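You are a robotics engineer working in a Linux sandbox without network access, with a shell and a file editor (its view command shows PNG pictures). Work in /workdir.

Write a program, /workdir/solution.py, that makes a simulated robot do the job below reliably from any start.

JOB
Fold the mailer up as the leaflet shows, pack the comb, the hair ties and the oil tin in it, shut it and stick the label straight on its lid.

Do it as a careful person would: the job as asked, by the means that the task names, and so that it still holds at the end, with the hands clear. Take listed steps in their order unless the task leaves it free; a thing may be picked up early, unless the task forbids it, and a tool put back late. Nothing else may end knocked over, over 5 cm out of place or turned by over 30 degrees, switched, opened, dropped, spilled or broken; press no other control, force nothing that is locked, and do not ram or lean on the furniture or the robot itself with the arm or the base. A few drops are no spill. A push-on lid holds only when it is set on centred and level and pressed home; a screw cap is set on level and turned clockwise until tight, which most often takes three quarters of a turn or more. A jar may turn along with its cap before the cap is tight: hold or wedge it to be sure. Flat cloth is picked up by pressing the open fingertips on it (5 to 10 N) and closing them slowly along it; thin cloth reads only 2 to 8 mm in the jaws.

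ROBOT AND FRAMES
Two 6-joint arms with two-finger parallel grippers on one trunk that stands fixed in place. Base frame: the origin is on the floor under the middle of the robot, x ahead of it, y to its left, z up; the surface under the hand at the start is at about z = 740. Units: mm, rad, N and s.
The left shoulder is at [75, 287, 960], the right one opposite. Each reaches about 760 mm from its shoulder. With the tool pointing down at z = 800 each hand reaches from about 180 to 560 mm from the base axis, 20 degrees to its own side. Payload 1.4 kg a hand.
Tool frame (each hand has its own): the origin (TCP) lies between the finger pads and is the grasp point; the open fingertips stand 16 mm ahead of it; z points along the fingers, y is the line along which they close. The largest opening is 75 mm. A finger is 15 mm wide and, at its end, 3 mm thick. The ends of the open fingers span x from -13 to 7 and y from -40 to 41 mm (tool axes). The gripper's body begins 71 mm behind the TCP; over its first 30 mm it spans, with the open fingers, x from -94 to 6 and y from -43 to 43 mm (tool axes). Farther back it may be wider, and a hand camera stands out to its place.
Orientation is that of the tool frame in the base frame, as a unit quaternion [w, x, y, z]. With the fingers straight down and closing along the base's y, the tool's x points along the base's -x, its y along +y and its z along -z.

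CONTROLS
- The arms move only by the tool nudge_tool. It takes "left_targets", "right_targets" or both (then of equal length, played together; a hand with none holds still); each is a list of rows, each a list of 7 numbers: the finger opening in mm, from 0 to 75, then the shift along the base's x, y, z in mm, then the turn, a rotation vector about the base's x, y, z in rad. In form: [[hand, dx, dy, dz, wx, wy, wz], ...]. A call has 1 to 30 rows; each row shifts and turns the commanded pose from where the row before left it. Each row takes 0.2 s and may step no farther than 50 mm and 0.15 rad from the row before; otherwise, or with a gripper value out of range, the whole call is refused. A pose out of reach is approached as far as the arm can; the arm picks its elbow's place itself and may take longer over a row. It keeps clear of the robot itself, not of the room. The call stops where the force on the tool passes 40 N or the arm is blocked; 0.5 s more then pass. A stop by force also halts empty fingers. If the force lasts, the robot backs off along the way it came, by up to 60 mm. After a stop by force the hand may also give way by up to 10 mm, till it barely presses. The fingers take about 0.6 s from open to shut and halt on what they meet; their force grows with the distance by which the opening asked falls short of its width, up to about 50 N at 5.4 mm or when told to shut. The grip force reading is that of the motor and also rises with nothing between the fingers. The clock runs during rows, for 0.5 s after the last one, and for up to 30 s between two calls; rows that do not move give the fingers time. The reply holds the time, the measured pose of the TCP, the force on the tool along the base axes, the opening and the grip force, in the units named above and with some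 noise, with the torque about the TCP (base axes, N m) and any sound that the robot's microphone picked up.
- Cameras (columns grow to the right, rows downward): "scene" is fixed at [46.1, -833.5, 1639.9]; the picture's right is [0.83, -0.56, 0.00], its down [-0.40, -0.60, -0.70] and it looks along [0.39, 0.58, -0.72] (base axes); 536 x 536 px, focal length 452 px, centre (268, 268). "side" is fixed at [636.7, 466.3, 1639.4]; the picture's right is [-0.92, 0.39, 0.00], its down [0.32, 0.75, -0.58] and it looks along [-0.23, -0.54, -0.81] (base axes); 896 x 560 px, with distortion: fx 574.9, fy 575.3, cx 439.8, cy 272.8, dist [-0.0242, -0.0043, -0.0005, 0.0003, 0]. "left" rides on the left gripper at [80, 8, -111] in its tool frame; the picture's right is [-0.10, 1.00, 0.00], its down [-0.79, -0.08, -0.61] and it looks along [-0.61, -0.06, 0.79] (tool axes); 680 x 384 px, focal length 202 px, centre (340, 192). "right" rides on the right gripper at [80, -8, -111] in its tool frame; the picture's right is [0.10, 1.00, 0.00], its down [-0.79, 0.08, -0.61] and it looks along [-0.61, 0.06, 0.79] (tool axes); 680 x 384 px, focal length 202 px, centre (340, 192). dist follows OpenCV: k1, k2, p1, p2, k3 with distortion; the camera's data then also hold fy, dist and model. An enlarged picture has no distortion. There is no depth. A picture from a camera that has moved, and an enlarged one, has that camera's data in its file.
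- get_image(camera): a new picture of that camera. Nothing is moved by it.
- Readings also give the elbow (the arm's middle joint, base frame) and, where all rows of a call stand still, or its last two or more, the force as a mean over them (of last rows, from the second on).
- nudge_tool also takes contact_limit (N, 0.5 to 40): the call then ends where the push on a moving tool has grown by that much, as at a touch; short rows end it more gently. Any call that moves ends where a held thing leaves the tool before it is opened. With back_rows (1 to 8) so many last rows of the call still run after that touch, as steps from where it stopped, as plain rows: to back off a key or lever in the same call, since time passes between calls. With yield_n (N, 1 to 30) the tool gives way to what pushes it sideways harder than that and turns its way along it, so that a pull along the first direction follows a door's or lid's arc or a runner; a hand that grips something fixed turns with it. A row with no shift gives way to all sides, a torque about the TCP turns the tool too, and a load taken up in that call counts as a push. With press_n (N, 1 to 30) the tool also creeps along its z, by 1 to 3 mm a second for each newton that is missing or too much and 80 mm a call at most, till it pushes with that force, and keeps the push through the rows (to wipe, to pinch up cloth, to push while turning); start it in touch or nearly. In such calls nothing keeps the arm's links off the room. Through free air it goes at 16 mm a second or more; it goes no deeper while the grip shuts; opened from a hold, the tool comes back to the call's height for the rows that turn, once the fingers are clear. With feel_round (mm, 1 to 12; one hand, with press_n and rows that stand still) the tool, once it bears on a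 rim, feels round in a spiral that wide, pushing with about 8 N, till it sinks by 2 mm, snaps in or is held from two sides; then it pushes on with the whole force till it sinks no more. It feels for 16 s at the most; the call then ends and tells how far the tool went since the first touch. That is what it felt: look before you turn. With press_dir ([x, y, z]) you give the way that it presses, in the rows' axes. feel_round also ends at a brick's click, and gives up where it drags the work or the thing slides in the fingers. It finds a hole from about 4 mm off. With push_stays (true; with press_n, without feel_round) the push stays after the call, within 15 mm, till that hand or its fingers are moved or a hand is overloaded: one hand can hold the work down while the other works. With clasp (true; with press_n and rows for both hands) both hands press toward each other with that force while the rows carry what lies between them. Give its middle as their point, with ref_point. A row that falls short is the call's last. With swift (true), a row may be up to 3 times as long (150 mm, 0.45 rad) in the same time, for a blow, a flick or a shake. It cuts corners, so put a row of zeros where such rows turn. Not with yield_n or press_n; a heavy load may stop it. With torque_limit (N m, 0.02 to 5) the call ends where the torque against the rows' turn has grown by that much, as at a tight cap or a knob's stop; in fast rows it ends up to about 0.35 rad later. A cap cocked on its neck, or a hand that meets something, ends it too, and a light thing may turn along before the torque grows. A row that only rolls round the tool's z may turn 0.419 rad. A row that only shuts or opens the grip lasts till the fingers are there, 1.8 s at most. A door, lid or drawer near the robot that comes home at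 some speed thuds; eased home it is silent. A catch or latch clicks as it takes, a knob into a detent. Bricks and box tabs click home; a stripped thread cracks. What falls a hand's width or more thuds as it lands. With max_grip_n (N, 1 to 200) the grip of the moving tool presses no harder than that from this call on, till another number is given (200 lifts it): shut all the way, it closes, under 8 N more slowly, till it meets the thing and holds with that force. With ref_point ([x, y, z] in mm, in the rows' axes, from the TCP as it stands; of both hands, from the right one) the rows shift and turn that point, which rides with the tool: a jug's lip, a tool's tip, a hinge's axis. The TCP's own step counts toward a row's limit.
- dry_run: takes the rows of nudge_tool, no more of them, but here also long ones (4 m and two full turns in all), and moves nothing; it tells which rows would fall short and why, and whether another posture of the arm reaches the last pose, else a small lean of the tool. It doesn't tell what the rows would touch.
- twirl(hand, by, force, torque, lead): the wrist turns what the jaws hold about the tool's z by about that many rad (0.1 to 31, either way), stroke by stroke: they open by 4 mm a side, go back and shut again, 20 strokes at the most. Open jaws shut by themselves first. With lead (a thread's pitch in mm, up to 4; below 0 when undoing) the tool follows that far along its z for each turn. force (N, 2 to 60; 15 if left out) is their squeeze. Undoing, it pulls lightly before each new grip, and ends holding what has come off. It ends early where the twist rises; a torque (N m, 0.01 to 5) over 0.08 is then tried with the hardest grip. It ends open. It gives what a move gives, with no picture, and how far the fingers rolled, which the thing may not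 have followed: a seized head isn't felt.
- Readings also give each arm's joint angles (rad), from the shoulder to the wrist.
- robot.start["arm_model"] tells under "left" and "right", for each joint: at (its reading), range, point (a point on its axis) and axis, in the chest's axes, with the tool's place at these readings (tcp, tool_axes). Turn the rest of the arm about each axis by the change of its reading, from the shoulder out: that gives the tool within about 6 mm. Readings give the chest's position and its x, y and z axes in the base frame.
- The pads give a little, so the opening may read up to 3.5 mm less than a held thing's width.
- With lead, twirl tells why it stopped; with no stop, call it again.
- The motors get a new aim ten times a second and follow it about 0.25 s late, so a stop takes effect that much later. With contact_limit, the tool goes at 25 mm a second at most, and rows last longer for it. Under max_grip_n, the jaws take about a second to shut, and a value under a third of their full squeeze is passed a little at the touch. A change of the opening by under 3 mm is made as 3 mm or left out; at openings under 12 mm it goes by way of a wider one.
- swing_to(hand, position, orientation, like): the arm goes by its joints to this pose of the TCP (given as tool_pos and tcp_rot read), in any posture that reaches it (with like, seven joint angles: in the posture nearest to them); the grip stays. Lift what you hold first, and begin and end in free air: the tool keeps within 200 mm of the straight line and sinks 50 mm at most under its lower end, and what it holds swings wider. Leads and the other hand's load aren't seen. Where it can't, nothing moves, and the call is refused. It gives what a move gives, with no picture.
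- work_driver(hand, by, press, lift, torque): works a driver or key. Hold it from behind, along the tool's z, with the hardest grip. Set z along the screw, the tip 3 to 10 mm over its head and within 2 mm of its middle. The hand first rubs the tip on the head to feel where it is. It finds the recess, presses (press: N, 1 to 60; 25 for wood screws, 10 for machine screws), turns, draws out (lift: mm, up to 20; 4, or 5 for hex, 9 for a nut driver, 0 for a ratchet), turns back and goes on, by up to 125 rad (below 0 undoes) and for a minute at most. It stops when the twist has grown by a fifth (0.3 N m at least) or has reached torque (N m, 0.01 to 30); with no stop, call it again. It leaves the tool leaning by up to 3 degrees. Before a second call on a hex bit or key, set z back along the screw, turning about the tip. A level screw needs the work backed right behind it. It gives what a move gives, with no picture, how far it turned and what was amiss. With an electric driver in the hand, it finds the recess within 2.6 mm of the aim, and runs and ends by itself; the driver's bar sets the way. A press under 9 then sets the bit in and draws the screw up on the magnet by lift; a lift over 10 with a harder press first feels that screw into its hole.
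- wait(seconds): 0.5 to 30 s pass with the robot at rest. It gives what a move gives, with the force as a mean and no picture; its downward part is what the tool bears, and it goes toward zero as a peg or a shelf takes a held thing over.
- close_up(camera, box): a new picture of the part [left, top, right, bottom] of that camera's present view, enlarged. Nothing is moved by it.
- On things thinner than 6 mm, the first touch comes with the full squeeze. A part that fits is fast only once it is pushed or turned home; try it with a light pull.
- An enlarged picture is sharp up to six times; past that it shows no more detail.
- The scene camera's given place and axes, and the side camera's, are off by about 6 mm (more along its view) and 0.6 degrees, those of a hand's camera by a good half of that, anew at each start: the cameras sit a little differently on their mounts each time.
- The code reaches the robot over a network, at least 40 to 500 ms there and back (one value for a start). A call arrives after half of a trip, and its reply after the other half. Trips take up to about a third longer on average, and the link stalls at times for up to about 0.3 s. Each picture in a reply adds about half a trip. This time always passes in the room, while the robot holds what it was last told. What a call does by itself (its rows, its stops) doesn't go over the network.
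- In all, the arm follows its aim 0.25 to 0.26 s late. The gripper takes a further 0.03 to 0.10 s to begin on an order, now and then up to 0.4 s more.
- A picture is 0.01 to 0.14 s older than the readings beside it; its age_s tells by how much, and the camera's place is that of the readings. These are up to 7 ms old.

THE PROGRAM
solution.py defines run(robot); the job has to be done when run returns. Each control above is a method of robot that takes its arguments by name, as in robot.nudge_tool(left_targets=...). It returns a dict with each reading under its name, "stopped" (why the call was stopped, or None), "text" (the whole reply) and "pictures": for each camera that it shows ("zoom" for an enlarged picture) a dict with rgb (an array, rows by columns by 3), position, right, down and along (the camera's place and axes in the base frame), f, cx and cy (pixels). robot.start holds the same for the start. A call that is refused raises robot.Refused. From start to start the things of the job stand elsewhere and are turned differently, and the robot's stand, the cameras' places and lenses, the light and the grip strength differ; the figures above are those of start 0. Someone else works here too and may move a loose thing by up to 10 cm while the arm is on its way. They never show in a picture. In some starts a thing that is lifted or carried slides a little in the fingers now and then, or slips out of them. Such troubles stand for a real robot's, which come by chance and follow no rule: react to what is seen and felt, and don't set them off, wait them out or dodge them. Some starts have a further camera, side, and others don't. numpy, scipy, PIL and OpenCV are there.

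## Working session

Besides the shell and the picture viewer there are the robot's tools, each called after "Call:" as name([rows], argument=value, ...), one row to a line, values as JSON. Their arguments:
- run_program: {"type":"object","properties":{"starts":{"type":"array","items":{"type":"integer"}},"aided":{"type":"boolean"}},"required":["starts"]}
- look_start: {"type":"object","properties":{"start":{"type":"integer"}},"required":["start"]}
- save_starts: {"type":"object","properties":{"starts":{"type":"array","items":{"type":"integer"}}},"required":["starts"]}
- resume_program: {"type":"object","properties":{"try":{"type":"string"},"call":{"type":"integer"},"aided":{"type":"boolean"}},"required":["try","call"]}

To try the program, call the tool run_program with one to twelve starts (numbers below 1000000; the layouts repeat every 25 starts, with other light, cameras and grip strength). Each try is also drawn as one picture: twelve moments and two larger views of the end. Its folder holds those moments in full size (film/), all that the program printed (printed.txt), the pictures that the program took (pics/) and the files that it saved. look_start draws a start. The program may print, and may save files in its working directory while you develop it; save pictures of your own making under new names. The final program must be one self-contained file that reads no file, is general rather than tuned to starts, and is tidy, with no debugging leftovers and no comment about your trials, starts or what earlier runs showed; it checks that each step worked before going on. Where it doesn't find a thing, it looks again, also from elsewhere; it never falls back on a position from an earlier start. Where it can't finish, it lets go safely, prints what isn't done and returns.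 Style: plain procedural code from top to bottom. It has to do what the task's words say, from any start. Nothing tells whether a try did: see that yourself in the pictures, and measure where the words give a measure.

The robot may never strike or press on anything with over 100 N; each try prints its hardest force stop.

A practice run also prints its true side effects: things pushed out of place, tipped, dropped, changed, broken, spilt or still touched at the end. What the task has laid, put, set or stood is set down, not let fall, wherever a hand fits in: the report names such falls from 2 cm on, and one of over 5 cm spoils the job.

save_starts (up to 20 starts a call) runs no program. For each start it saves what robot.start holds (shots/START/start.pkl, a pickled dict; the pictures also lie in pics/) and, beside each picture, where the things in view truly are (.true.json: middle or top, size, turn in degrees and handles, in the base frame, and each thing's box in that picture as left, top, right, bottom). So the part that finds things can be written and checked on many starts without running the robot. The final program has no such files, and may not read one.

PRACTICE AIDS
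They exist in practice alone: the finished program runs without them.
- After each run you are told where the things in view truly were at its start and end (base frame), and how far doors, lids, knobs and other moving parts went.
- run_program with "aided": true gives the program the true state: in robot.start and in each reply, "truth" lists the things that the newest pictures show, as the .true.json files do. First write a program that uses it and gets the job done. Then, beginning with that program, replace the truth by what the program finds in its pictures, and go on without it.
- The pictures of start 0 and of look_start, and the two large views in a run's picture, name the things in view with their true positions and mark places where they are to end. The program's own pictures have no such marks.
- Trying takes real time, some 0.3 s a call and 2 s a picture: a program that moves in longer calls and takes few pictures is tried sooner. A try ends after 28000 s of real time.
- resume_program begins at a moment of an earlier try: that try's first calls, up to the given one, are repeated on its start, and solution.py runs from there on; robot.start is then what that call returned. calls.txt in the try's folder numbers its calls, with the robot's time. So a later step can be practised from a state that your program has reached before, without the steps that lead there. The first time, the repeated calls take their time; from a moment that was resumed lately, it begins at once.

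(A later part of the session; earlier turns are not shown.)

```bash
cd /workdir && cat dev/kin.py dev/box.py dev/mot.py
```

```text
import math
import re
import cv2
import numpy as np
from scipy.optimize import least_squares
from scipy.spatial.distance import cdist
from scipy.spatial.transform import Rotation as Rot
A=lambda *v: np.array(v[0] if len(v)==1 else v,float)
def rot(v): return cv2.Rodrigues(np.asarray(v,float).reshape(3,1))[0]
def rvec(R): return Rot.from_matrix(R).as_rotvec()
def qmat(q): return Rot.from_quat([q[1],q[2],q[3],q[0]]).as_matrix()
def unit(v): v=np.asarray(v,float); return v/np.linalg.norm(v)
def T(R=None,p=(0,0,0)):
    M=np.eye(4)
    if R is not None: M[:3,:3]=R
    M[:3,3]=p; return M
def Rz(deg): return rot([0,0,np.radians(deg)])
def Ry(deg): return rot([0,np.radians(deg),0])
def Rx(deg): return rot([np.radians(deg),0,0])
DOWN=np.diag([-1.,1,-1])
J=[0,1,3,4,5,6]
def make_arm(start,h):
    m=start['arm_model'][h]; C=A(start['chest position'])
    U,_,V=np.linalg.svd(A(m['tool_axes']).T)
    arm=dict(at=A(m['at'])[J],lo=A(m['range'])[J,0],hi=A(m['range'])[J,1],pt=A(m['point'])[J]+C,ax=A([unit(m['axis'][j]) for j in J]),tool=T(U@V,A(m['tcp'])+C))
    return dict(arm,twist=twists(arm))
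def fk(arm,q,full=False):
    """The tool's pose at these joint angles (or at a stack of them); with full, also the joints' places and axes."""
    M=np.eye(4); P=[];X=[]
    for i,(p,x) in enumerate(zip(arm['pt'],arm['ax'])):
        P.append(M[...,:3,:3]@p+M[...,:3,3]); X.append(M[...,:3,:3]@x)
        W=arm['twist'][i]; t=(q[...,i]-arm['at'][i])[...,None,None]
        M=M@(np.eye(4)+np.sin(t)*W+(1-np.cos(t))*(W@W))
    M=M@arm['tool']
    return (M,A(np.broadcast_arrays(*P)),A(np.broadcast_arrays(*X))) if full else M
def twists(arm):
    W=np.zeros((6,4,4))
    for i,(p,x) in enumerate(zip(arm['pt'],arm['ax'])): W[i,:3,:3]=np.cross(np.eye(3),x); W[i,:3,3]=np.cross(p,x)
    return W
def jac(arm,q):
    M,P,X=fk(arm,q,True)
    return M,np.vstack([np.cross(X,M[:3,3]-P).T,X.T])
def ik(arm,G,q,offset=0,margin=0.03,n=40):
    q=A(q).copy(); W=A(1,1,1,200,200,200)
    for _ in range(n):
        M,Jm=jac(arm,q); e=np.r_[G[:3,3]-M[:3,3],rvec(G[:3,:3]@M[:3,:3].T)]*W
        if np.linalg.norm(e)<0.2: break
        Jw=Jm*W[:,None]; d=np.linalg.solve(Jw.T@Jw+25*np.eye(6),Jw.T@e)
        q=np.clip(q+d*min(1,0.4/np.abs(d).max()),arm['lo']+offset+margin,arm['hi']+offset-margin)
    return q,np.linalg.norm(e)
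def pose(r,h): return T(qmat(r[h+'_tcp_rot']),r[h+'_tool_pos'])
def quad(x0,x1,y0,y1): return A([(x0,y0),(x1,y0),(x1,y1),(x0,y1)])
def symmetric(half): return A(half+[(-x,y) for x,y in half[::-1]])
def net():
    """The blank's panels: the parent, a point on the crease, the way out from it, and the outline."""
    panels={'base':(None,(0,0),(1,0),quad(-98.3,98.3,-59,59)),
     'front':('base',(0,-59),(0,-1),symmetric([(95,-59),(95,-124),(11,-124),(7,-116.5),(2,-114)])),
     'back':('base',(0,59),(0,1),quad(-95,95,59,124)),
     'lid':('back',(0,124),(0,1),quad(-87.2,87.2,124,238.6)),
     'flap':('lid',(0,238.6),(0,1),symmetric([(83.2,238.6),(83.2,275),(81.5,284),(76,292),(63,297)]))}
    ear=A([(95,62),(146,62),(150.5,67),(150.5,106),(126.5,119.2),(95,122)])
    for s in (1,-1):
        panels['front ear',s]=('front',(95*s,0),(s,0),ear*(s,-1))
        panels['back ear',s]=('back',(95*s,0),(s,0),ear*(s,1))
        panels['outer',s]=('base',(98.3*s,0),(s,0),quad(98.3*s,163.3*s,-60.5,60.5))
        panels['top',s]=(('outer',s),(163.3*s,0),(s,0),quad(163.3*s,170.2*s,-58,58))
        panels['inner',s]=(('top',s),(170.2*s,0),(s,0),A([(170.2,-56.7),(233.3,-53.6),(233.3,-42),(235.4,-41),(235.4,-21),(233.3,-20),(233.3,20),(235.4,21),(235.4,41),(233.3,42),(233.3,53.6),(170.2,56.7)])*(s,1))
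        panels['wing',s]=('lid',(87.2*s,0),(s,0),A([(87.2,125.5),(105,130),(118.3,139.7),(133.2,157.6),(143.6,174),(144,212),(87.2,232)])*(s,1))
    return panels
PANELS=net()
NAMES=list(PANELS)
def fold(name,angle):
    """A panel's frame in its parent's, at this bend."""
    _,at,out,_=PANELS[name]; R=rot(A(out[1],-out[0],0)*np.radians(angle)); o=A(*at,1.5)
    return T(R,o-R@o)
def panel_frame(name,bends):
    parent=PANELS[name][0]
    return np.eye(4) if parent is None else panel_frame(parent,bends)@fold(name,bends.get(name,0))
def panel_frames(B,bends):
    frames={}
    for name,panel in PANELS.items(): frames[name]=frames[panel[0]]@fold(name,bends.get(name,0)) if panel[0] else B
    return A(list(frames.values()))
def hangs_on(name,other): return name is not None and (name==other or hangs_on(PANELS[name][0],other))
def chart():
    """The panel's number at each half millimetre of the flat blank."""
    ids=np.full((1200,1200),-1,'i2')
    for k,(_,_,_,outline) in enumerate(PANELS.values()):
        cv2.fillPoly(ids,[np.round((outline+(300,200))*32).astype('i4')],k,shift=4)
    return ids
CHART=chart()
def panel_at(xy):
    i=np.clip((xy+(300,200))*2+0.5,0,1199).astype(int)
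    return CHART[i[...,1],i[...,0]]
def rims():
    """Points along the panels' edges: place, outward direction, panel, and whether the edge is cut."""
    found=[]
    for k,(_,_,_,outline) in enumerate(PANELS.values()):
        for a,b in zip(outline,np.roll(outline,-1,0)):
            length=np.linalg.norm(b-a); n=A(b[1]-a[1],a[0]-b[0])/length
            if length<10: continue
            for p in np.linspace(a,b,2*int(length/5.5)+1)[1::2]:
                out=n if panel_at(p-n*1.5)==k else -n
                found.append((*p,*out,k,panel_at(p+out)<0))
    found=A(found)
    return found[:,:2],found[:,2:4],found[:,4].astype(int),found[:,5]>0
RIM,RIM_OUT,RIM_PANEL,RIM_CUT=rims()
HANDS=('left','right')
SIDE={'left':-1,'right':1}
OTHER={'left':'right','right':'left'}
TABLE=740.
TIP=A(0,0,16)
BIAS=np.radians([0.1,-0.1,-0.25,0.05,0.08,0.08])
PLAY=np.radians([0.14,0.07,0.05,0.05,0.12,0.05])
STIFF=A(80,80,80,10,10,10)*1000
ARM={}; S={}
def band(a,q):
    """Joint friction, as the angle by which each joint trails its command."""
    M,P,X=fk(a,q,True)
    mass=[(1,(P[1]+P[2])/2,1.5),(2,(P[2]+P[3])/2,1.0),(3,(P[3]+P[4])/2,0.45),(4,P[5],0.4),(5,(M@[-35,0,-100,1])[:3],0.7)]
    load=A([abs(sum(m*(X[j,1]*(p-P[j])[0]-X[j,0]*(p-P[j])[1]) for k,p,m in mass if k>=j)) for j in range(6)])*0.00981
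    return np.radians(A(0.3,0.3,0.35,0.72,0.55,0.55)+A(0,0.11,0.11,0.22,0.1,0)*load)
def setup(robot):
    first={name:lens(p,cam_T(p)) for name,p in robot.start['pictures'].items()}
    S.update(robot=robot,r=robot.start,clicks=0,B=None,bends={},blocks=[],goods={},lenses=first,fixes={},slack={})
    for h in HANDS:
        a=ARM[h]=make_arm(robot.start,h); G=pose(robot.start,h)
        a.update(cmd=G,q=a['at'].copy(),qd=a['at'].copy(),lead=np.zeros(6),extra=np.zeros(6),w=75.,sent=75.,push=np.zeros(3),pivot=TIP,lost=False,cal=np.zeros(18),load=[])
        a['cam']=np.linalg.inv(G)@cam_T(robot.start['pictures'][h])
def true_fk(h,q,cal=None):
    a=ARM[h]; c=a['cal'] if cal is None else cal; R=rot(np.radians(c[9:12])); o=a['pt'][0]
    return T(R,o-R@o+c[6:9])@fk(a,q+np.radians(c[:6]))
def true_ik(h,G,q):
    a=ARM[h]; c=a['cal']; R=rot(np.radians(c[9:12])); o=a['pt'][0]; dq=np.radians(c[:6])
    q,e=ik(a,np.linalg.inv(T(R,o-R@o+c[6:9]))@G,q+dq,dq)
    return q-dq,e
def mount(h,cal=None):
    c=ARM[h]['cal'] if cal is None else cal
    return ARM[h]['cam']@T(rot(np.radians(c[15:18])),c[12:15])
def here(h): return true_fk(h,ARM[h]['q'])
def aim(h): return true_fk(h,ARM[h]['qd'])
def pt(M,p): return np.asarray(p,float)@M[:3,:3].T+M[:3,3]
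def mix(Ma,Mb,t,pivot=TIP):
    R=rot(rvec(Mb[:3,:3]@Ma[:3,:3].T)*t)@Ma[:3,:3]
    return T(R,pt(Ma,pivot)*(1-t)+pt(Mb,pivot)*t-R@pivot)
def gap(Ma,Mb): return np.linalg.norm(Ma[:3,3]-Mb[:3,3]),np.linalg.norm(rvec(Mb[:3,:3]@Ma[:3,:3].T))
def take(r):
    S['r']=r
    for h in HANDS: ARM[h]['q']=A(r[h+'_joint angles'])[J]
    S['clicks']+=sum(line.count('click') for line in r['text'].splitlines() if line.startswith('heard'))
    note(r)
def hold(seconds): take(S['robot'].wait(seconds=seconds))
def width(h): return S['r'][h+'_width']
def insist(holds,trouble):
    if not holds: raise RuntimeError(trouble)
def state(h): a=ARM[h]; return a['qd'],a['w'],a['push'],a['pivot']
def rows_to(states):
    """Rows that take the hands to these states (joints, opening, push, its point), allowing for friction and load."""
    steps={}
    for h,(q,w,push,pivot) in states.items():
        a=ARM[h]; b=band(a,q)
        a['extra']*=np.exp(-np.abs(q-a['qd'])/0.03)
        a.update(lead=np.clip(a['lead']+8*(q-a['qd'])/b,-1,1),qd=q,push=push,pivot=pivot)
        if abs(w-a['sent'])>=3 or w==a['w']: a['sent']=w
        M,P,X=fk(a,q,True); give=np.cross(X,pt(M,pivot)-P)@push/STIFF
        G=fk(a,np.clip(q+a['lead']*b+BIAS+a['extra']+give,a['lo']+0.012,a['hi']-0.012))
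        steps[h]=np.r_[G[:3,3]-a['cmd'][:3,3],rvec(G[:3,:3]@a['cmd'][:3,:3].T)]; a.update(cmd=G,w=w)
    k=int(max(max(np.linalg.norm(s[:3])/49,np.linalg.norm(s[3:])/0.147) for s in steps.values()))+1
    return [{h:[float(ARM[h]['sent']),*map(float,s/k)] for h,s in steps.items()}]*k
def play(tracks,rest=2,**limits):
    """Plays the hands' tracks of states. After a jolt has stopped them, it takes them up again, twice at most."""
    count=max(map(len,tracks.values()))+rest; i=jolts=0; rows=[]
    while i<count or rows:
        while i<count and len(rows)<30:
            rows+=[(i,row) for row in rows_to({h:t[min(i,len(t)-1)] for h,t in tracks.items()})]; i+=1
        sent,rows=rows[:30],rows[30:]
        r=S['robot'].nudge_tool(**{h+'_targets':[row[h] for _,row in sent] for h in tracks},**limits); take(r)
        short=re.search(r'out of reach[^\n]*?row (\d+)',r['text'])
        if not r['stopped'] and not short: continue
        found=short or re.search(r'row (\d+)',r['stopped']); k=min(int(found[1]),len(sent)) if found else len(sent)
        idle={h:[state(h)] for h in HANDS if h not in tracks}
        for h in HANDS if r['stopped'] else tracks:
            a=ARM[h]; G=pose(r,h)
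            if not r['stopped']:
                G=a['cmd'].copy(); a['lost']=True
                for _,row in reversed(sent[k:]+rows): G=T(rot(row[h][4:]).T@G[:3,:3],G[:3,3]-row[h][1:4])
            a.update(cmd=G,qd=a['q'].copy(),lead=np.zeros(6),extra=np.zeros(6),push=np.zeros(3))
        jolts+=1
        if jolts>2 or 'contact_limit' in limits: return False
        i=sent[k-1][0]; rows=[]
        if r['stopped']: tracks={**tracks,**idle}
        else: i=min(i+1,count-1)
        for t in (0.25,0.5,0.75) if r['stopped'] else ():
            now={h:v[min(i,len(v)-1)] for h,v in tracks.items()}
            rows+=[(i,row) for row in rows_to({h:(ARM[h]['q']+(q-ARM[h]['q'])*t,w,push*t,pivot) for h,(q,w,push,pivot) in now.items()})]
    return True
def way(G,w=None,push=(0,0,0),pivot=TIP):
    """A waypoint: tool pose, opening, force to bear with, and the tool point that travels straight."""
    return dict(G=G,w=w,push=A(push),pivot=A(pivot))
def move(speed=30,rest=2,limits={},**paths):
    """Moves the hands through their waypoints, at so many mm a row."""
    paths={h:[way(aim(h),ARM[h]['w'],ARM[h]['push'])]+(p if isinstance(p,list) else [p]) for h,p in paths.items()}
    tracks={h:[] for h in paths}; count=max(map(len,paths.values()))
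    for p in paths.values(): p+=[p[-1]]*(count-len(p))
    for i in range(count-1):
        n=1
        for p in paths.values():
            a,b=p[i],p[i+1]; b=p[i+1]=dict(b,w=a['w'] if b['w'] is None else b['w'])
            far=np.linalg.norm(pt(a['G'],b['pivot'])-pt(b['G'],b['pivot']))
            n=max(n,int(np.ceil(max(far/speed,gap(a['G'],b['G'])[1]/min(0.12,speed*0.008),np.linalg.norm(a['push']-b['push'])/4))))
        for h,p in paths.items():
            a,b=p[i],p[i+1]
            for t in np.arange(1,n+1)/n:
                q,e=true_ik(h,mix(a['G'],b['G'],t,b['pivot']),tracks[h][-1][0] if tracks[h] else ARM[h]['qd'])
                tracks[h].append((q,a['w']+(b['w']-a['w'])*t,a['push']+(b['push']-a['push'])*t,b['pivot']))
            if e>2: say('IK short',h,e,b['G'][:3,3],np.degrees(q)) #dbg
            insist(e<20,f'the {h} hand cannot reach its work')
    return play(tracks,rest,**limits)
def solve(h,G):
    """Joint angles for a pose, elbow up, and what is left of the miss."""
    best=None
    for seed in [ARM[h]['qd']]+[A(0.7,0.7,1.3,0.8,1.57,roll) for roll in (0.7,-1.5,1.9)]:
        q,e=true_ik(h,G,seed)
        if best is None or e<best[1]: best=q,e
        if e<1: break
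    return best
def resync(h):
    """After a row has fallen short, puts the commanded pose back where it is reckoned to be."""
    a=ARM[h]
    if not a['lost']: return
    G=fk(a,a['q']); x,y,z,w=Rot.from_matrix(G[:3,:3]).as_quat()
    try: take(S['robot'].swing_to(hand=h,position=G[:3,3].tolist(),orientation=[w,x,y,z],like=list(S['r'][h+'_joint angles'])))
    except S['robot'].Refused: return
    a.update(cmd=G,qd=a['q'].copy(),lead=np.zeros(6),extra=np.zeros(6),lost=False)
def spheres(h,Q,w):
    """Balls (middle, radius) that cover hand and arm, for each row of joint angles."""
    M,P,X=fk(ARM[h],Q+np.radians(ARM[h]['cal'][:6]),True)
    parts=[(x,s*y,z,r) for s in (1,-1) for x,y,z,r in ((0,w/2,13,5),(-6,w/2+2,-2,11),(-16,w/2+4,-24,21),(-20,20,-66,28),(-68,20,-66,28))]
    parts=A(parts+[(-44,0,z,32) for z in (-105,-135,-165)]+[(20,0,-115,8),(50,0,-115,8),(82,-8*SIDE[h],-116,22)]+ARM[h]['load'])
    C=np.einsum('nij,kj->kni',M[:,:3,:3],parts[:,:3])+M[:,:3,3]
    motor=X[4]*np.sign(((P[4]-C[12])*X[4]).sum(-1,keepdims=True))
    links=[C[12]+motor*45,C[12]+motor*62]+[P[2]+(P[3]-P[2])*k for k in np.linspace(0,1,7)]
    return np.concatenate([C,A(links)]).transpose(1,0,2),np.r_[parts[:,3],[34]*len(links)]
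def arm_balls():
    """Balls (x, y, z, radius) that roughly fill both arms as they stand."""
    balls=[]
    for h in HANDS:
        q=ARM[h]['q']; middles,radii=spheres(h,q[None],ARM[h]['w']); P=fk(ARM[h],q,True)[1]
        balls+=[*np.c_[middles[0],radii*0.9],*((*p,34) for p in np.linspace(P[1],P[2],8))]
    return balls
PLATFORM=np.eye(4),(-500,-900,0),(157,900,845)
def distance(C,blocks):
    """How far points are from these blocks (frame, low corner, high corner)."""
    local=[((C-M[:3,3])@M[:3,:3],lo,hi) for M,lo,hi in blocks]
    return np.min([np.linalg.norm(L-np.clip(L,lo,hi),axis=-1) for L,lo,hi in local],0)
def room(h,Q,w):
    """How far the arm stays from the mailer, the table, the robot and the feeder, for each row of joint angles."""
    C,r=spheres(h,Q,w); o=OTHER[h]; D,s=spheres(o,ARM[o]['q'][None],ARM[o]['w'])
    card=[] if S['B'] is None else [(M,(*p[3].min(0),0),(*p[3].max(0),3)) for M,p in zip(panel_frames(S['B'],S['bends']),PANELS.values())]
    d=np.min([distance(C,[PLATFORM])-18,distance(C,[PLATFORM]+card+S['blocks']),C[...,2]-TABLE-15],0)
    return (np.minimum(d,(np.linalg.norm(C[:,:,None]-D[0],axis=-1)-s).min(-1)-10)-r).min(1)
def reachable(h,*waypoints):
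    """Whether the arm gets to these waypoints with its joints off their stops, clear of the platform and the feeder."""
    a=ARM[h]
    for wp in waypoints:
        outward=unit((wp['G'][:3,3]-a['pt'][0])*(1,1,0)); q,e=solve(h,wp['G'])
        if e>1 or np.minimum(q-a['lo'],a['hi']-q).min()<0.07 or true_ik(h,T(None,outward*12)@wp['G'],q)[1]>1: return False
        C,r=spheres(h,q[None],wp['w'] or 0)
        if (np.minimum(distance(C,[PLATFORM])-18,distance(C,[PLATFORM]+S['blocks']))-r)[0,10:].min()<10: return False
    return True
def joint_line(points):
    steps=[int(np.ceil((np.abs(b-a)/A(.08,.08,.1,.13,.13,.14)).max()))+1 for a,b in zip(points,points[1:])]
    return np.vstack([np.linspace(a,b,n+1)[1:] for a,b,n in zip(points,points[1:],steps)])
def route(h,q1,w):
    """Joint angles that lead to q1 round all that stands in the way."""
    a=ARM[h]; q0=a['qd']; ends=room(h,A([q0,q1]),w); luck=np.random.default_rng(0)
    def cost(via):
        Q=joint_line([q0,*via,q1]); gone=np.cumsum(np.abs(np.diff(np.vstack([q0,Q]),axis=0))@A(1,1,1,.6,.6,.3))
        wanted=np.minimum(np.minimum(ends[0]+45*gone,ends[1]+45*(gone[-1]-gone))-3,30)
        return np.maximum(wanted-room(h,Q,w),0).max(),gone[-1]
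    via=np.linspace(q0,q1,4)[1:3]; best=cost(via)
    for i in range(700 if best[0] else 0):
        trial=np.clip(via+luck.normal(size=(2,6))*luck.choice([.04,.12,.3])*(luck.random((2,6))<.5),a['lo']+.12,a['hi']-.12); c=cost(trial)
        if c[0]+3*c[1]<best[0]+3*best[1]: via,best=trial,c
        if i>300 and best[0]<1: break
    if i_dbg(best): say('route',h,A(best),ends) #dbg
    return joint_line([q0,*via,q1])
def i_dbg(b): return b[0]>3 #dbg
def swing(rest=1,**goals):
    """Takes each hand in turn to a waypoint in free air."""
    for h,goal in goals.items():
        resync(h); q,e=solve(h,goal['G']); a=ARM[h]; w=a['w'] if goal['w'] is None else goal['w']
        if e>2: say('IK short',h,e,goal['G'][:3,3],np.degrees(q)) #dbg
        insist(e<20,f'the {h} hand cannot reach its work')
        if np.abs(q-a['q']).max()<0.03 and abs(w-a['w'])<3: continue
        play({h:[(q,w,np.zeros(3),TIP) for q in route(h,q,max(w,a['w']))]},rest)
        a['lost']|=bool(gap(here(h),aim(h))[0]>8)
        if a['lost']:
            say('RESYNC',gap(here(h),aim(h))[0]) #dbg
            resync(h); move(**{h:goal})
def grip(h,w,force=200,rest=4):
    a=ARM[h]; play({h:[(a['qd'],w,a['push'],a['pivot'])]},rest,max_grip_n=force)
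    return width(h)
def trim(*hands,tol=1.2,tries=3):
    """Works off what friction has left between the hands and their aims."""
    for _ in range(tries):
        off=[h for h in hands if gap(here(h),aim(h))[0]>tol]
        if not off: return
        for h in off:
            a=ARM[h]; e=a['qd']-a['q']; big=np.abs(e)>np.radians([0.08,0.1,0.1,0.2,0.25,0.4])
            a['extra']=np.where(big,np.where(e*a['lead']>0,a['extra']+0.8*e,0),a['extra']); a['lead']=np.where(big,np.sign(e),a['lead'])
        play({h:[state(h)] for h in off},2)
def tool(z,x):
    z=unit(z); x=unit(A(x)-z*(z@A(x))); return A([x,np.cross(z,x),z]).T
def lean(azimuth,tilt):
    """The direction that points to this azimuth, so many degrees off straight down."""
    a,t=np.radians([azimuth,tilt]); return A(np.cos(a)*np.sin(t),np.sin(a)*np.sin(t),-np.cos(t))
def toward(azimuth): return lean(azimuth,90)
def hand(F,p,z,x,w=0,finger=None,push=(0,0,0)):
    """A waypoint in frame F, which may be mirrored: fingertips at p, pointing along z, camera toward x.
    With finger, the fingertip that lies toward that direction goes to p."""
    R=tool(F[:3,:3]@A(z),F[:3,:3]@A(x)); pivot=TIP
    if finger is not None: pivot=A(0,np.sign(R[:,1]@F[:3,:3]@A(finger))*w/2,16)
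    return way(T(R,pt(F,p)-R@pivot),w,F[:3,:3]@A(push),pivot)
def shifted(wp,by,**changes): return dict(wp,G=T(None,by)@wp['G'],**{'push':np.zeros(3),**changes})
def rise(by,speed,*hands): move(speed,0,**{h:way(T(None,(0,0,by))@aim(h)) for h in hands})
def lift_off(*hands,by=70): rise(4,8,*hands); rise(by,20,*hands)
WORLD=T(None,(0,0,TABLE))
def mirror(B,s): return B@np.diag([s,1,1,1.])
def station(x,y,yaw): return T(Rz(yaw),(x,y,TABLE))
def between(B0,B1,t): return mix(B0,B1,np.clip(t,0,1),np.zeros(3))
def offset(F0,F1):
    """How far apart two frames on the table are, in mm and degrees."""
    return np.linalg.norm(F1[:2,3]-F0[:2,3]),abs(heading(F0[:3,:3].T@F1[:3,0]))
REST={'left':way(T(Rz(-20)@DOWN,(300,330,960))),'right':way(T(Rz(20)@DOWN,(280,-300,960)))}
def withdraw(*hands): swing(**{h:REST[h] for h in hands})
```

```bash
cd /workdir && cat dev/see.py dev/dbg.py dev/main.py dev/j1.py; cat tools/mk.sh tools/log.py
```

```text
def camera_pose(name):
    """Where a camera is now, as far as is known."""
    return here(name)@mount(name) if name in HANDS else S['fixes'].get(name,np.eye(4))@S['lenses'][name]['C']
def snap(name,points=None,margin=0):
    """One camera's picture, sorted by hue: a close-up of these points, or its whole view. None if they are out of view."""
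    view=dict(S['lenses'][name],C=camera_pose(name)); box=[0,0,*view['size']]
    if points is not None:
        uv,depth=project(view,(np.reshape(points,(-1,1,3))+np.vstack([np.eye(3),-np.eye(3)])*margin).reshape(-1,3))
        uv=np.clip(uv[depth>10],0,view['size'])
        if not len(uv) or np.ptp(uv,axis=0).min()<24: return None
        box=[*uv.min(0),*uv.max(0)]
    reply=S['robot'].close_up(camera=name,box=[int(v) for v in box]); p=reply['pictures']['zoom']; note(reply,name)
    if name in HANDS: q=seen_q(name,p); C,slack=true_fk(name,q)@mount(name),(15,4)
    else: q=None; C,slack=S['fixes'].get(name,np.eye(4))@cam_T(p),(6,.6)
    return dict(develop(p,C,S['slack'].get(name,slack),arm_balls()),name=name,q=q)
def snaps(points=None,margin=0,names=None):
    return [shot for shot in (snap(name,points,margin) for name in names or S['lenses']) if shot]
def corners(B,bends):
    """The corners of all panels."""
    return np.vstack([pt(M,np.c_[p[3],0*p[3][:,0]]) for M,p in zip(panel_frames(B,bends),PANELS.values())])
def in_sight(name,frames):
    """How many of the mailer's edge points the arms leave in a camera's view."""
    view=dict(S['lenses'][name],C=camera_pose(name)); uv=contour(view,frames)[2].astype(int)
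    return (covered(view,arm_balls())[uv[:,1],uv[:,0]]==0).sum()
def peer(h,point,turn):
    """Takes a free hand to where its camera looks at a point, so many degrees round from its own side."""
    back=heading(ARM[h]['pt'][0]-point)+turn
    for height in (170,220,270):
        g=way(T(tool((0,0,-1),toward(back)),point+toward(back)*(0.7*height)+(0,0,height)))
        if reachable(h,g) and room(h,solve(h,g['G'])[0][None],ARM[h]['w'])[0]>25: return swing(3,**{h:g})
def look(expected={},free=(),reach=8):
    """Finds the mailer's place and bends. Expected gives a guess and its spread for the panels that have just been bent.
    Where the pictures leave doubt it looks more widely, and then from elsewhere with the free hands."""
    bends={**S['bends'],**{n:guess for n,(guess,_) in expected.items()}}; spread={n:wide for n,(_,wide) in expected.items()}
    points=np.vstack([corners(S['B'],{**bends,**{n:bends[n]+k*spread[n] for n in spread}}) for k in (-2,0,2)]); best=None
    for h,turn in [(None,0)]+[(h,turn) for turn in (0,40,-40) for h in free]:
        if h: peer(h,pt(S['B'],(0,20,30)),turn)
        names=[name for name in S['lenses'] if in_sight(name,panel_frames(S['B'],bends))>10]
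        for wide in (reach,55):
            fit=locate(snaps(points,20+2*wide,names),dict(B=S['B'],bends=bends,reach=wide),spread); saw(fit,spread,wide)
            sound=fit['share']>0.64 and fit['count']>40 and fit['blur']<3
            if sound: break
        if sound: best=fit
        if sound and all(fit['doubt'][n]<4 for n in spread): break
    insist(best or not free,'the mailer is not to be seen')
    if best: S['B'],bends=best['B'],{n:angle*(abs(angle)>2) for n,angle in best['bends'].items()}
    S['bends']=bends
    return S['B']
def bend(name,guess,spread,*free):
    """Looks how far a panel is bent."""
    look({name:(guess,spread)},free)
    return S['bends'][name]
def find(name,near=None,free=('left',)):
    """The frame of one of the goods or of the label. It looks where the thing was, then all round, then from elsewhere."""
    F=None
    for margin in (90,190) if near is not None else ():
        F=spot(snaps(pt(near,(0,0,SIZES[name][2])),margin),name,near)
        if F is not None: return found(name,F)
    spots=((520,-330),(480,-150),(650,0)) if name=='label' else ((380,280),(600,300),(600,60),(400,480))
    for x,y in ((0,0),*spots):
        for h in free if x else (): peer(h,A(x,y,TABLE),0)
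        F=spot(snaps(A(x,y,TABLE),240) if x else snaps(),name)
        if F is not None: return found(name,F)
    raise RuntimeError(f'the {name} is not to be seen')
VIEWS=((0,0,0,380,60,900),(-45,0,0,350,-30,860),(-120,0,0,390,0,840),(-90,-40,0,400,160,840),(-60,-40,0,350,30,820),(0,-30,0,420,0,830),(0,0,-40,350,0,830),(50,0,0,330,130,860))
def find_blank():
    """Finds the flat blank roughly, with cameras that are not yet measured in."""
    for turn in (None,0,40):
        for h in HANDS if turn is not None else (): peer(h,A(400,0,TABLE),turn)
        shots=snaps(); B=search_blank(shots); fits=[]
        for shot in shots:
            place=search_place([shot],B,{},45,8); fits.append(refine([shot],place,{},{},dict(B=place,bends={},reach=20),(9,5,3)))
        fits=[fit for fit in fits if fit['count']>60 and fit['share']>0.6]
        say('blank',B[:2,3],heading(B[:3,0]),[(f['shots'][0]['name'],int(f['count']),f['B'][:2,3].round().tolist()) for f in fits])
        if fits: return min(fits,key=lambda fit:fit['blur'])['B']
    raise RuntimeError('the blank is not to be seen')
def view_blank(h):
    """Shows the blank to one hand's camera from all sides."""
    s=-SIDE[h]; middle=pt(S['B'],(0,80,0)); shots=[snap(h)]
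    shift=A(np.clip((middle[0]-420)*0.6,-30,50),np.clip(middle[1]*0.5,-50,50),0)
    for yaw,pitch,roll,x,y,z in VIEWS:
        g=way(T(Rz(yaw*s)@Ry(pitch)@Rx(roll*s)@DOWN,A(x,y*s,z)+shift))
        for up in (0,25,50):
            q,miss=solve(h,shifted(g,(0,0,up))['G'])
            if miss<3 and room(h,q[None],75)[0]>20: swing(4,**{h:shifted(g,(0,0,up))}); shots.append(snap(h)); break
    withdraw(h)
    return shots
def measure_in():
    """Learns from the flat blank how the arms and the cameras truly stand. Tells whether that has worked."""
    fixed=snaps(corners(S['B'],{}),60,[name for name in S['lenses'] if name not in HANDS]); shots=view_blank('right')+view_blank('left')
    for _ in range(2):
        sights=[(shot,sight_blank(dict(shot,C=true_fk(shot['name'],shot['q'])@mount(shot['name'])),S['B'])) for shot in shots]
        views=[(shot['name'],shot['q'],*sight) for shot,sight in sights if sight]
        if min(sum(view[0]==h for view in views) for h in HANDS)<3: return False
        S['B']=calibrate(views,S['B'])
    S['slack'].update(left=(1.5,.35),right=(1.5,.35))
    for shot in fixed:
        sight=sight_blank(shot,S['B']); name=shot['name']
        if sight: S['fixes'][name]=sight[0]@np.linalg.inv(shot['C'])@S['fixes'].get(name,np.eye(4)); S['slack'][name]=(.4,.04)
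    before=S['B']; tie_truth(len(views))
    return offset(before,look(free=HANDS))[0]<5
def find_feeder(near=None):
    """Finds the label, and marks the feeder and the leaflet behind it as places to keep away from."""
    L=S['label']=find('label',near,('right',)); x,y=L[:2,3]
    S['blocks']=[(L,(-62,-18,0),(62,104,78)),(L,(-30,-40,72),(30,0,78)),(WORLD,(x+165,-900,0),(1200,y+220,330))]
def survey():
    """Finds the blank, the label and the goods, and measures the robot in."""
    withdraw(*HANDS); S['B']=find_blank(); find_feeder(); withdraw(*HANDS)
    if not measure_in():
        S['slack'].clear(); S['B']=find_blank(); withdraw(*HANDS); insist(measure_in(),'the cameras do not agree')
    find_feeder(S['label']); withdraw('right')
    for name in GOODS: S['goods'][name]=find(name)
import os,pickle,time,json,traceback
np.set_printoptions(suppress=True,linewidth=250,precision=1)
TRUTH={}; OPT=json.load(open('/workdir/opt.json'))
def say(*a):
    with open('out.txt','a') as f: print('%d/%.0f'%(S.get('calls',0),S.get('clock',0)),*[np.round(x,1) if isinstance(x,(np.ndarray,float)) else x for x in a],file=f)
def note(r,cam=None):
    S['calls']=S.get('calls',0)+1; S['clock']=r.get('clock',S.get('clock',0))
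    for t in r.get('truth') or []: TRUTH[t['name']]=dict(t,at=S['calls'])
    if r.get('stopped'): say('STOPPED',r['stopped'][:90])
    x=[l[:170] for l in r['text'].split('\n') if l and not l.startswith(('clock','left_','right_','chest','stops so far','stopped in','left joints','right joints','truth'))]
    if x and 'left_width' in r: say('TEXT',x)
    if cam: S['npic']=S.get('npic',0)+1
def short(n): return ''.join(w[0] for w in n.split()[1:]) if n!='mailer lid' else 'lid'
def angles(): return ' '.join(('%s=%.0f'%(short(n),t['now'])) for n,t in sorted(TRUTH.items()) if 'now' in t and not (S.get('late') and abs(t['now']-90)<5 and re.search('ear|er wall|top',n)) and abs(t['now'])>2 and t['at']==S['calls'])
def tpose(n):
    t=TRUTH[n]; return S.get('off',np.eye(4))@T(Rz(t['yaw']),(*t['centre'][:2],740))
def dB(B,B1): t=np.linalg.inv(B)@B1; return A(t[0,3],t[1,3],heading(t[:3,0])).round().astype(int)
def tie_truth(n):
    if TRUTH: S['off']=np.eye(4); say('views',n,'frame off',dB(S['B'],tpose('mailer'))); S['off']=S['B']@np.linalg.inv(tpose('mailer'))
def rep(tag,h):
    I=np.linalg.inv(S['B']); p=TIP; f=lambda v:v.round().astype(int)
    say(tag,h[0],f(pt(I@here(h),p)),'e',f(pt(I@here(h),p)-pt(I@aim(h),p)),'F',f(I[:3,:3]@A(S['r'][h+'_ft_force'])),'w',width(h),'o',f(pt(I@here(OTHER[h]),p)-pt(I@aim(OTHER[h]),p)),'B',dB(S['B'],tpose('mailer')) if TRUTH else '',angles())
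def key(n):
    w=n.split()[1:]; s={'left':-1,'right':1}.get(w[0]); n=' '.join(w[1:] if s else w)
    n={'front wall':'front','back wall':'back','tuck flap':'flap','outer wall':'outer','inner wall':'inner','wall top':'top','lid wing':'wing'}.get(n,n)
    return (n,s) if s else n
def nm(k): return k if isinstance(k,str) else k[0].replace(' ear','E')+'-+'[k[1]>0]
def saw(fit,spread,wide):
    tb={key(n):t['now'] for n,t in TRUTH.items() if 'now' in t and t['at']>S['calls']-5}
    o=' '.join('%s %.0f(%.0f)%s'%(nm(k),fit['bends'][k],fit['doubt'][k],'/%.0f'%tb[k] if k in tb else '') for k in NAMES[1:] if k in spread or k in tb and abs(tb[k]-fit['bends'][k])>5)
    S['looks']=S.get('looks',0)+1
    say('LOOK%d'%S['looks'],''.join(s['name'][:2] for s in fit['shots']),'r%d n%d s%.2f b%.1f'%(wide,fit['count'],fit['share'],fit['blur']),'mv',dB(S['B'],fit['B']),'err',dB(tpose('mailer'),fit['B']) if TRUTH else '',o)
    pickle.dump(dict(npic=S['npic'],shots=[{k:s[k] for k in('name','C','f','centre','size','slack')} for s in fit['shots']],C0=[camera_pose(s['name']) for s in fit['shots']],B=fit['B'],bends=fit['bends'],B0=S['B'],bends0=S['bends'],spread=spread,wide=wide,balls=arm_balls(),Bt=tpose('mailer') if TRUTH else None,tb=tb),open('looks.pkl','ab'))
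def found(name,F):
    say('FOUND',name,F[:2,3],round(heading(F[:3,0])),'mis %.1f'%S['misfit'],'err',dB(tpose(name),F) if name in TRUTH else '','pic',S['npic']); return F
def goods_truth(name):
    if TRUTH: say('IN',name,dB(tpose('mailer'),tpose(name)),TRUTH[name]['centre'][2],TRUTH[name]['tilt'])
def mark(name):
    say('MARK',name,'cpu %.0f'%time.process_time(),time.strftime('%H:%M:%S'))
    if name=='packing': S['late']=1
    pickle.dump((ARM,{k:v for k,v in S.items() if k not in('robot','r')},TRUTH),open('mark_%s.pkl'%name.replace(' ','_'),'wb'))
    if name==OPT.get('stop'): raise SystemExit
def failed(name,trouble):
    say('FAILED',name,trouble,[f.name for f in traceback.extract_tb(trouble.__traceback__)][1:])
    if OPT.get('halt'): raise SystemExit
def begin(robot,steps):
    if 'arm_model' in robot.start and robot.start['clock']<1: setup(robot); S['calls']=-1; note(robot.start); return steps
    arm,st,tr=pickle.load(open('/workdir/runs/%s/mark_%s.pkl'%(OPT['run'],OPT['from'].replace(' ','_')),'rb')); ARM.update(arm); S.update(st,robot=robot,r=robot.start,npic=0); TRUTH.update(tr)
    return steps[[n for n,_ in steps].index(OPT['from']):]
def label_truth(tag):
    if TRUTH: t=TRUTH['label']; say('LABEL',tag,dB(tpose('mailer'),tpose('label')),t['tilt'],t['foot_top_z'],angles())
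def saw_label(F,seen):
    say('SEELABEL',[(round(m,1),*np.round(G[:2,3]-(500,0),1).tolist(),round(heading(G[:3,0])%180-90,1)) for m,G in sorted(seen,key=lambda p:p[0])[:5]]); label_truth('seen')
    pickle.dump(dict(npic=S['npic'],F=F,C={n:camera_pose(n) for n in S['lenses']},balls=arm_balls()),open('labels.pkl','ab'))
def let_go():
    """Frees whatever the hands hold or press, and takes them away."""
    for h in HANDS:
        try:
            resync(h); move(8,0,**{h:way(here(h))}); grip(h,min(75,width(h)+30),200,2)
            move(12,0,**{h:way(aim(h)@T(None,(0,0,-50)))}); withdraw(h)
        except (RuntimeError,S['robot'].Refused) as trouble: print(f'The {h} hand stays where it is: {trouble}')
def run(robot):
    steps=[('finding the things',survey),('putting the goods aside',clear_table),('the front wall',raise_front),('the back wall',raise_back),
           ('the right ears',lambda:fold_ears('right')),('the right side',lambda:roll_side('right')),('the left ears',lambda:fold_ears('left')),('the left side',lambda:roll_side('left')),
           ('packing',pack),('the wings',fold_wings),('shutting the lid',shut),('the label',stick_label)]
    steps=begin(robot,steps) #dbg
    for k,(name,step) in enumerate(steps):
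        try: mark(name); step()
        except (RuntimeError,robot.Refused) as trouble:
            failed(name,trouble)
            print(f'Stopped: {trouble}. Not done: '+', '.join(name for name,_ in steps[k:])+'.'); let_go(); return
    withdraw(*HANDS); mark('end')
GOODS={'comb':(560,(0,3),0),'hair ties':(340,(30,-13),5),'oil tin':(440,(-42,-14),6)}
def footprint(name,F):
    """Points that fill a thing's outline on the table."""
    length,breadth,_=SIZES[name]; grid=np.mgrid[-1:1:9j,-1:1:5j].reshape(2,-1).T
    if name=='oil tin': grid=grid/np.maximum(np.linalg.norm(grid,axis=1,keepdims=True),1)
    return pt(F,np.c_[grid*(length,breadth)/2,0*grid[:,0]])[:,:2]
def elbow_room(name,F):
    """How far a thing at F would lie from the other goods and from the mailer."""
    others=[footprint(other,G) for other,G in S['goods'].items() if other!=name]
    card=[pt(M,np.c_[RIM,0*RIM_PANEL][RIM_PANEL==k])[:,:2] for k,M in enumerate(panel_frames(S['B'],S['bends']))]
    return cdist(footprint(name,F),np.vstack(others+card)).min()
def radial(h,F): return heading(F[:3,3]-ARM[h]['pt'][0])
def round_thing(F,tilt,z=7,w=75): return hand(F,(2,0,z),lean(0,tilt),toward(180),w)
def grasp(name,F,tilts):
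    """The thing's frame, turned away from the left arm, and the first of these tilts at which that arm can take it; or None."""
    if name=='oil tin': F=station(*F[:2,3],radial('left',F))
    elif F[:3,0]@toward(radial('left',F))<0: F=F@T(Rz(180))
    return next(((F,tilt) for tilt in tilts if reachable('left',round_thing(F,tilt),round_thing(F,tilt,80))),None)
def holds_thing(name): return abs(width('left')-SIZES[name][1]+1.5)<6
def take_up(name,tilts):
    """Lifts one of the goods a little with the left hand. Gives its frame and the hand's tilt, or None if it is out of reach."""
    for _ in range(8):
        plan=grasp(name,S['goods'][name],tilts)
        if plan is None: return None
        swing(3,left=round_thing(*plan,80)); S['goods'][name]=find(name,plan[0]); closer=grasp(name,S['goods'][name],plan[1:])
        if closer is None or np.any(A(offset(plan[0],closer[0]))>15) or gap(aim('left'),round_thing(*plan,80)['G'])[0]>5: continue
        move(12,3,left=[round_thing(*closer,45),round_thing(*closer)]); trim('left')
        if pt(here('left'),TIP)[2]<TABLE+13: grip('left',0,15,6)
        rep('got '+name,'left')
        if holds_thing(name): rise(30,10,'left')
        if holds_thing(name): return closer
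        grip('left',75); rise(80,20,'left'); S['goods'][name]=find(name,closer[0])
    raise RuntimeError(f'the {name} will not stay in the hand')
TILTS=(22,10,32,0,40,-15)
def draw_in(name):
    """Draws a thing that lies too far off nearer: with a fingertip behind it, or else by its near end."""
    F=S['goods'][name]; az=radial('left',F); length,breadth,_=SIZES[name]
    if name=='oil tin': F=station(*F[:2,3],az)
    turn=90*round((az-heading(F[:3,0]))/90); F=F@T(Rz(turn)); half=(breadth if turn%180 else length)/2
    def hook(F,tilt,z=6,out=0): return hand(WORLD,pt(F,(half+18+out,0,z-TABLE)),lean(az,tilt),toward(az+90))
    def nip(F,tilt,z=6,out=0): return round_thing(F@T(None,(9-half,0,0)),tilt,z+3,None)
    ways=[(hook,tilt) for tilt in (25,38,45,52,58)]+[(nip,tilt) for tilt in (40,45,48,50) if turn%180==0]
    reach,tilt=next(((reach,tilt) for reach,tilt in ways if reachable('left',reach(F,tilt),reach(F,tilt,60))),(None,None))
    insist(reach,f'the {name} is out of reach')
    def fine(F1): return min(elbow_room(name,between(F,F1,t)) for t in (.3,.6,1))>min(12,elbow_room(name,F)-3)
    ends=[T(None,toward((az+radial('left',F@T(None,(400,0,0))))/2+180+turn)*far)@F for far in (50,80,110,140,170) for turn in (0,-20,20,-40,40)]
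    F1=next((F1 for F1 in ends if fine(F1) and grasp(name,T(None,toward(az)*20)@F1,(32,22))),ends[10])
    swing(3,left=dict(reach(F,tilt,60),w=0 if reach is hook else 75)); S['goods'][name]=find(name,F)
    if offset(F,S['goods'][name])[0]>8: return
    move(8,2,left=[reach(F,tilt,25),reach(F,tilt)]); grip('left',0,15,4); rep('draw %d'%offset(F,F1)[0],'left')
    move(8,2,left=[reach(between(F,F1,t),tilt,6,-10) for t in (0.3,1)]); rep('drawn','left')
    if reach is nip: grip('left',75,200,2)
    move(12,0,left=[reach(F1,tilt,14),reach(F1,tilt,70)]); S['goods'][name]=find(name,F1)
def parked(name):
    F=S['goods'][name]
    fine=footprint(name,F)[:,1].min()>385 and elbow_room(name,F)>14 and grasp(name,F,TILTS[:1])
    return bool(fine) and abs(F[0,3]-GOODS[name][0])<abs(berth(name,TILTS[0])[0,3]-GOODS[name][0])+45
def berth(name,tilt):
    """A free place for a thing, to the left of the work."""
    places=[station(x,y,yaw) for x in range(315,630,15) for y in (430,455,480) for yaw in (10,35,60)]
    places.sort(key=lambda F:abs(F[0,3]-GOODS[name][0])+2*abs(F[1,3]-450)+heading(F[:3,0]))
    for F in places:
        if footprint(name,F)[:,1].min()>395 and elbow_room(name,F)>24 and grasp(name,F,(tilt,)) and grasp(name,F,TILTS[:1]): return F
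    raise RuntimeError(f'there is no room to put the {name} aside')
def put_aside(name,F,tilt):
    """Carries the thing in the left hand low over the table to a free place."""
    F1=S['goods'][name]=berth(name,tilt)
    move(20,0,left=round_thing(F1,tilt,37,0))
    if not holds_thing(name): grip('left',75); rise(60,20,'left'); S['goods'][name]=find(name); return
    move(8,2,left=round_thing(F1,tilt,6,0)); rep('set '+name,'left'); grip('left',75,200,2); rise(75,25,'left'); S['goods'][name]=find(name,F1)
def park(name):
    for _ in range(6):
        if parked(name): return
        plan=take_up(name,TILTS)
        if plan: put_aside(name,*plan)
        else: draw_in(name)
    insist(parked(name),f'the {name} is in the way')
def clear_table():
    """Puts the goods aside, within the left hand's reach."""
    tilts={name:(grasp(name,F,TILTS) or (F,90))[1] for name,F in S['goods'].items()}
    for name in sorted(GOODS,key=lambda name:(tilts[name],-S['goods'][name][1,3])): park(name)
HOLDS=[(s*x,y) for s in (1,-1) for x,y in ((110,20),(110,-20),(195,0),(120,90),(120,-90),(55,180))]+[(0,-90),(0,20),(0,140),(0,215)]
def on_blank(h,B,p,z,push=(0,0,0)): return hand(WORLD,pt(B,(*p,z-TABLE)),lean(90*SIDE[h],15),toward(180+60*SIDE[h]),0,push=push)
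def plan_slide(B,B1):
    """A point on the blank for each hand, by which they can slide it from B to B1; or None."""
    path=[between(B,B1,t) for t in np.linspace(0,1,6)]
    tracks={p:A([pt(F,(*p,0)) for F in path]) for p in HOLDS}
    def strain(h,p): return np.abs(np.linalg.norm((tracks[p]-ARM[h]['pt'][0])[:,:2],axis=1)-370).max()
    fit={h:[p for p in HOLDS if strain(h,p)<150 and reachable(h,*(on_blank(h,F,p,3) for F in (B,B1)))] for h in HANDS}
    pairs=[(a,b) for a in fit['left'] for b in fit['right'] if (tracks[a]-tracks[b])[:,1].min()>140 and math.dist(a,b)>180]
    return min((dict(zip(HANDS,pair)) for pair in pairs),key=lambda holds:sum(strain(*item) for item in holds.items()),default=None)
def off_feeder(B,B1):
    """Whether the flat blank gets from B to B1 without coming nearer to the feeder than it may."""
    def apart(F): return distance(corners(F,{}),S['blocks'][:1]).min()
    return min(apart(between(B,B1,t)) for t in np.linspace(0.2,1,5))>min(20,apart(B)-2)
def slide(goal):
    """Slides the flat blank to a place under two fingertips, in as many stages as that takes."""
    for _ in range(9):
        B=look(free=HANDS); far,turn=offset(B,goal)
        if far<10 and turn<4: return
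        stages=[T(None,(0,aside,0))@between(B,goal,share) for share in (1,.6,.4,.25,.15) for aside in (0,50)[:1+(share<1)] if share*turn<70]
        B1,holds=next(((B1,holds) for B1 in stages if off_feeder(B,B1) and (holds:=plan_slide(B,B1))),(None,None))
        insist(holds,'the blank cannot be slid into place'); say('slide',B[:2,3],heading(B[:3,0]),B1[:2,3],heading(B1[:3,0]),holds)
        def drawn(h,t):
            F,p=between(B,B1,t),holds[h]
            return on_blank(h,F,p,3,3.5*unit(pt(between(B,B1,t+.05),(*p,0))-pt(between(B,B1,t-.05),(*p,0)))-(0,0,5))
        swing(**{h:on_blank(h,B,holds[h],70) for h in HANDS})
        if offset(B,look())[0]>10: continue
        move(12,2,**{h:[on_blank(h,B,holds[h],6),on_blank(h,B,holds[h],3,(0,0,-5))] for h in HANDS})
        move(8,3,**{h:[drawn(h,t) for t in np.linspace(0,1,6)] for h in HANDS})
        move(15,0,**{h:[on_blank(h,B1,holds[h],4),on_blank(h,B1,holds[h],100)] for h in HANDS}); S['B']=B1; look(reach=18)
    raise RuntimeError('the blank will not slide into place')
def bench(x,y,yaw):
    """A place to work on the mailer. Those for work on its right side keep away from a feeder that stands close."""
    return station(x,y+(y>0)*np.clip(S['label'][1,3]+285,0,40),yaw)
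cd /workdir; cat dev/kin.py dev/box.py dev/mot.py dev/vis.py dev/cal.py dev/goods.py dev/see.py dev/j1.py dev/j2.py dev/j3.py dev/j4.py dev/dbg.py dev/main.py dev/exp.py > solution.py; python3 -m py_compile solution.py
import sys,glob,re
# usage: log.py run[_startS] [from-regex [to-regex]] ; brief unless a range is given
pat=sys.argv[1]
for d in sorted(glob.glob('/workdir/runs/%s*'%pat)):
    try: L=open(d+'/out.txt').read().split('\n')
    except OSError: continue
    print('==',d.split('/')[-1])
    if len(sys.argv)>2:
        on=False
        for l in L:
            if not on and re.search(sys.argv[2],l): on=True
            elif on and len(sys.argv)>3 and re.search(sys.argv[3],l): break
            if not on or not l: continue
            m=re.search(r'LOOK\d+ \w+ r\d+ n\d+ s(\S+) b\S+ mv \[(.*?)\] err \[(.*?)\] (.*)',l)
            if m and not m[4] and max(abs(int(v)) for v in (m[2]+' '+m[3]).split())<3: continue
            print(re.sub(r' +',' ',re.sub(r'\[ +','[',l))[:210])
    else:
        o=[]
        for l in L:
            m=re.match(r'(\S+) MARK (.*) cpu (\d+)',l)
            if m: o.append('|%s %s'%(m[1],m[2].replace('the ','')[:10]))
            m=re.search(r'^(\S+) LOOK\d+ \w+ r(\d+) n(\d+) s(\S+) b(\S+) mv \[(.*?)\] err \[(.*?)\]',l)
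            if m and (max(abs(int(v)) for v in m[7].split())>3 or float(m[4])<.65): o.append('{%s s%s err %s}'%(m[1].split('/')[0],m[4],','.join(m[7].split())))
            if re.search('FAILED|IK short|STOPPED|LABEL end|out of reach| IN ',l): o.append('{'+re.sub(r' +',' ',l)[:200 if 'FAILED' in l else 60]+'}')
        print(' '.join(o))
```

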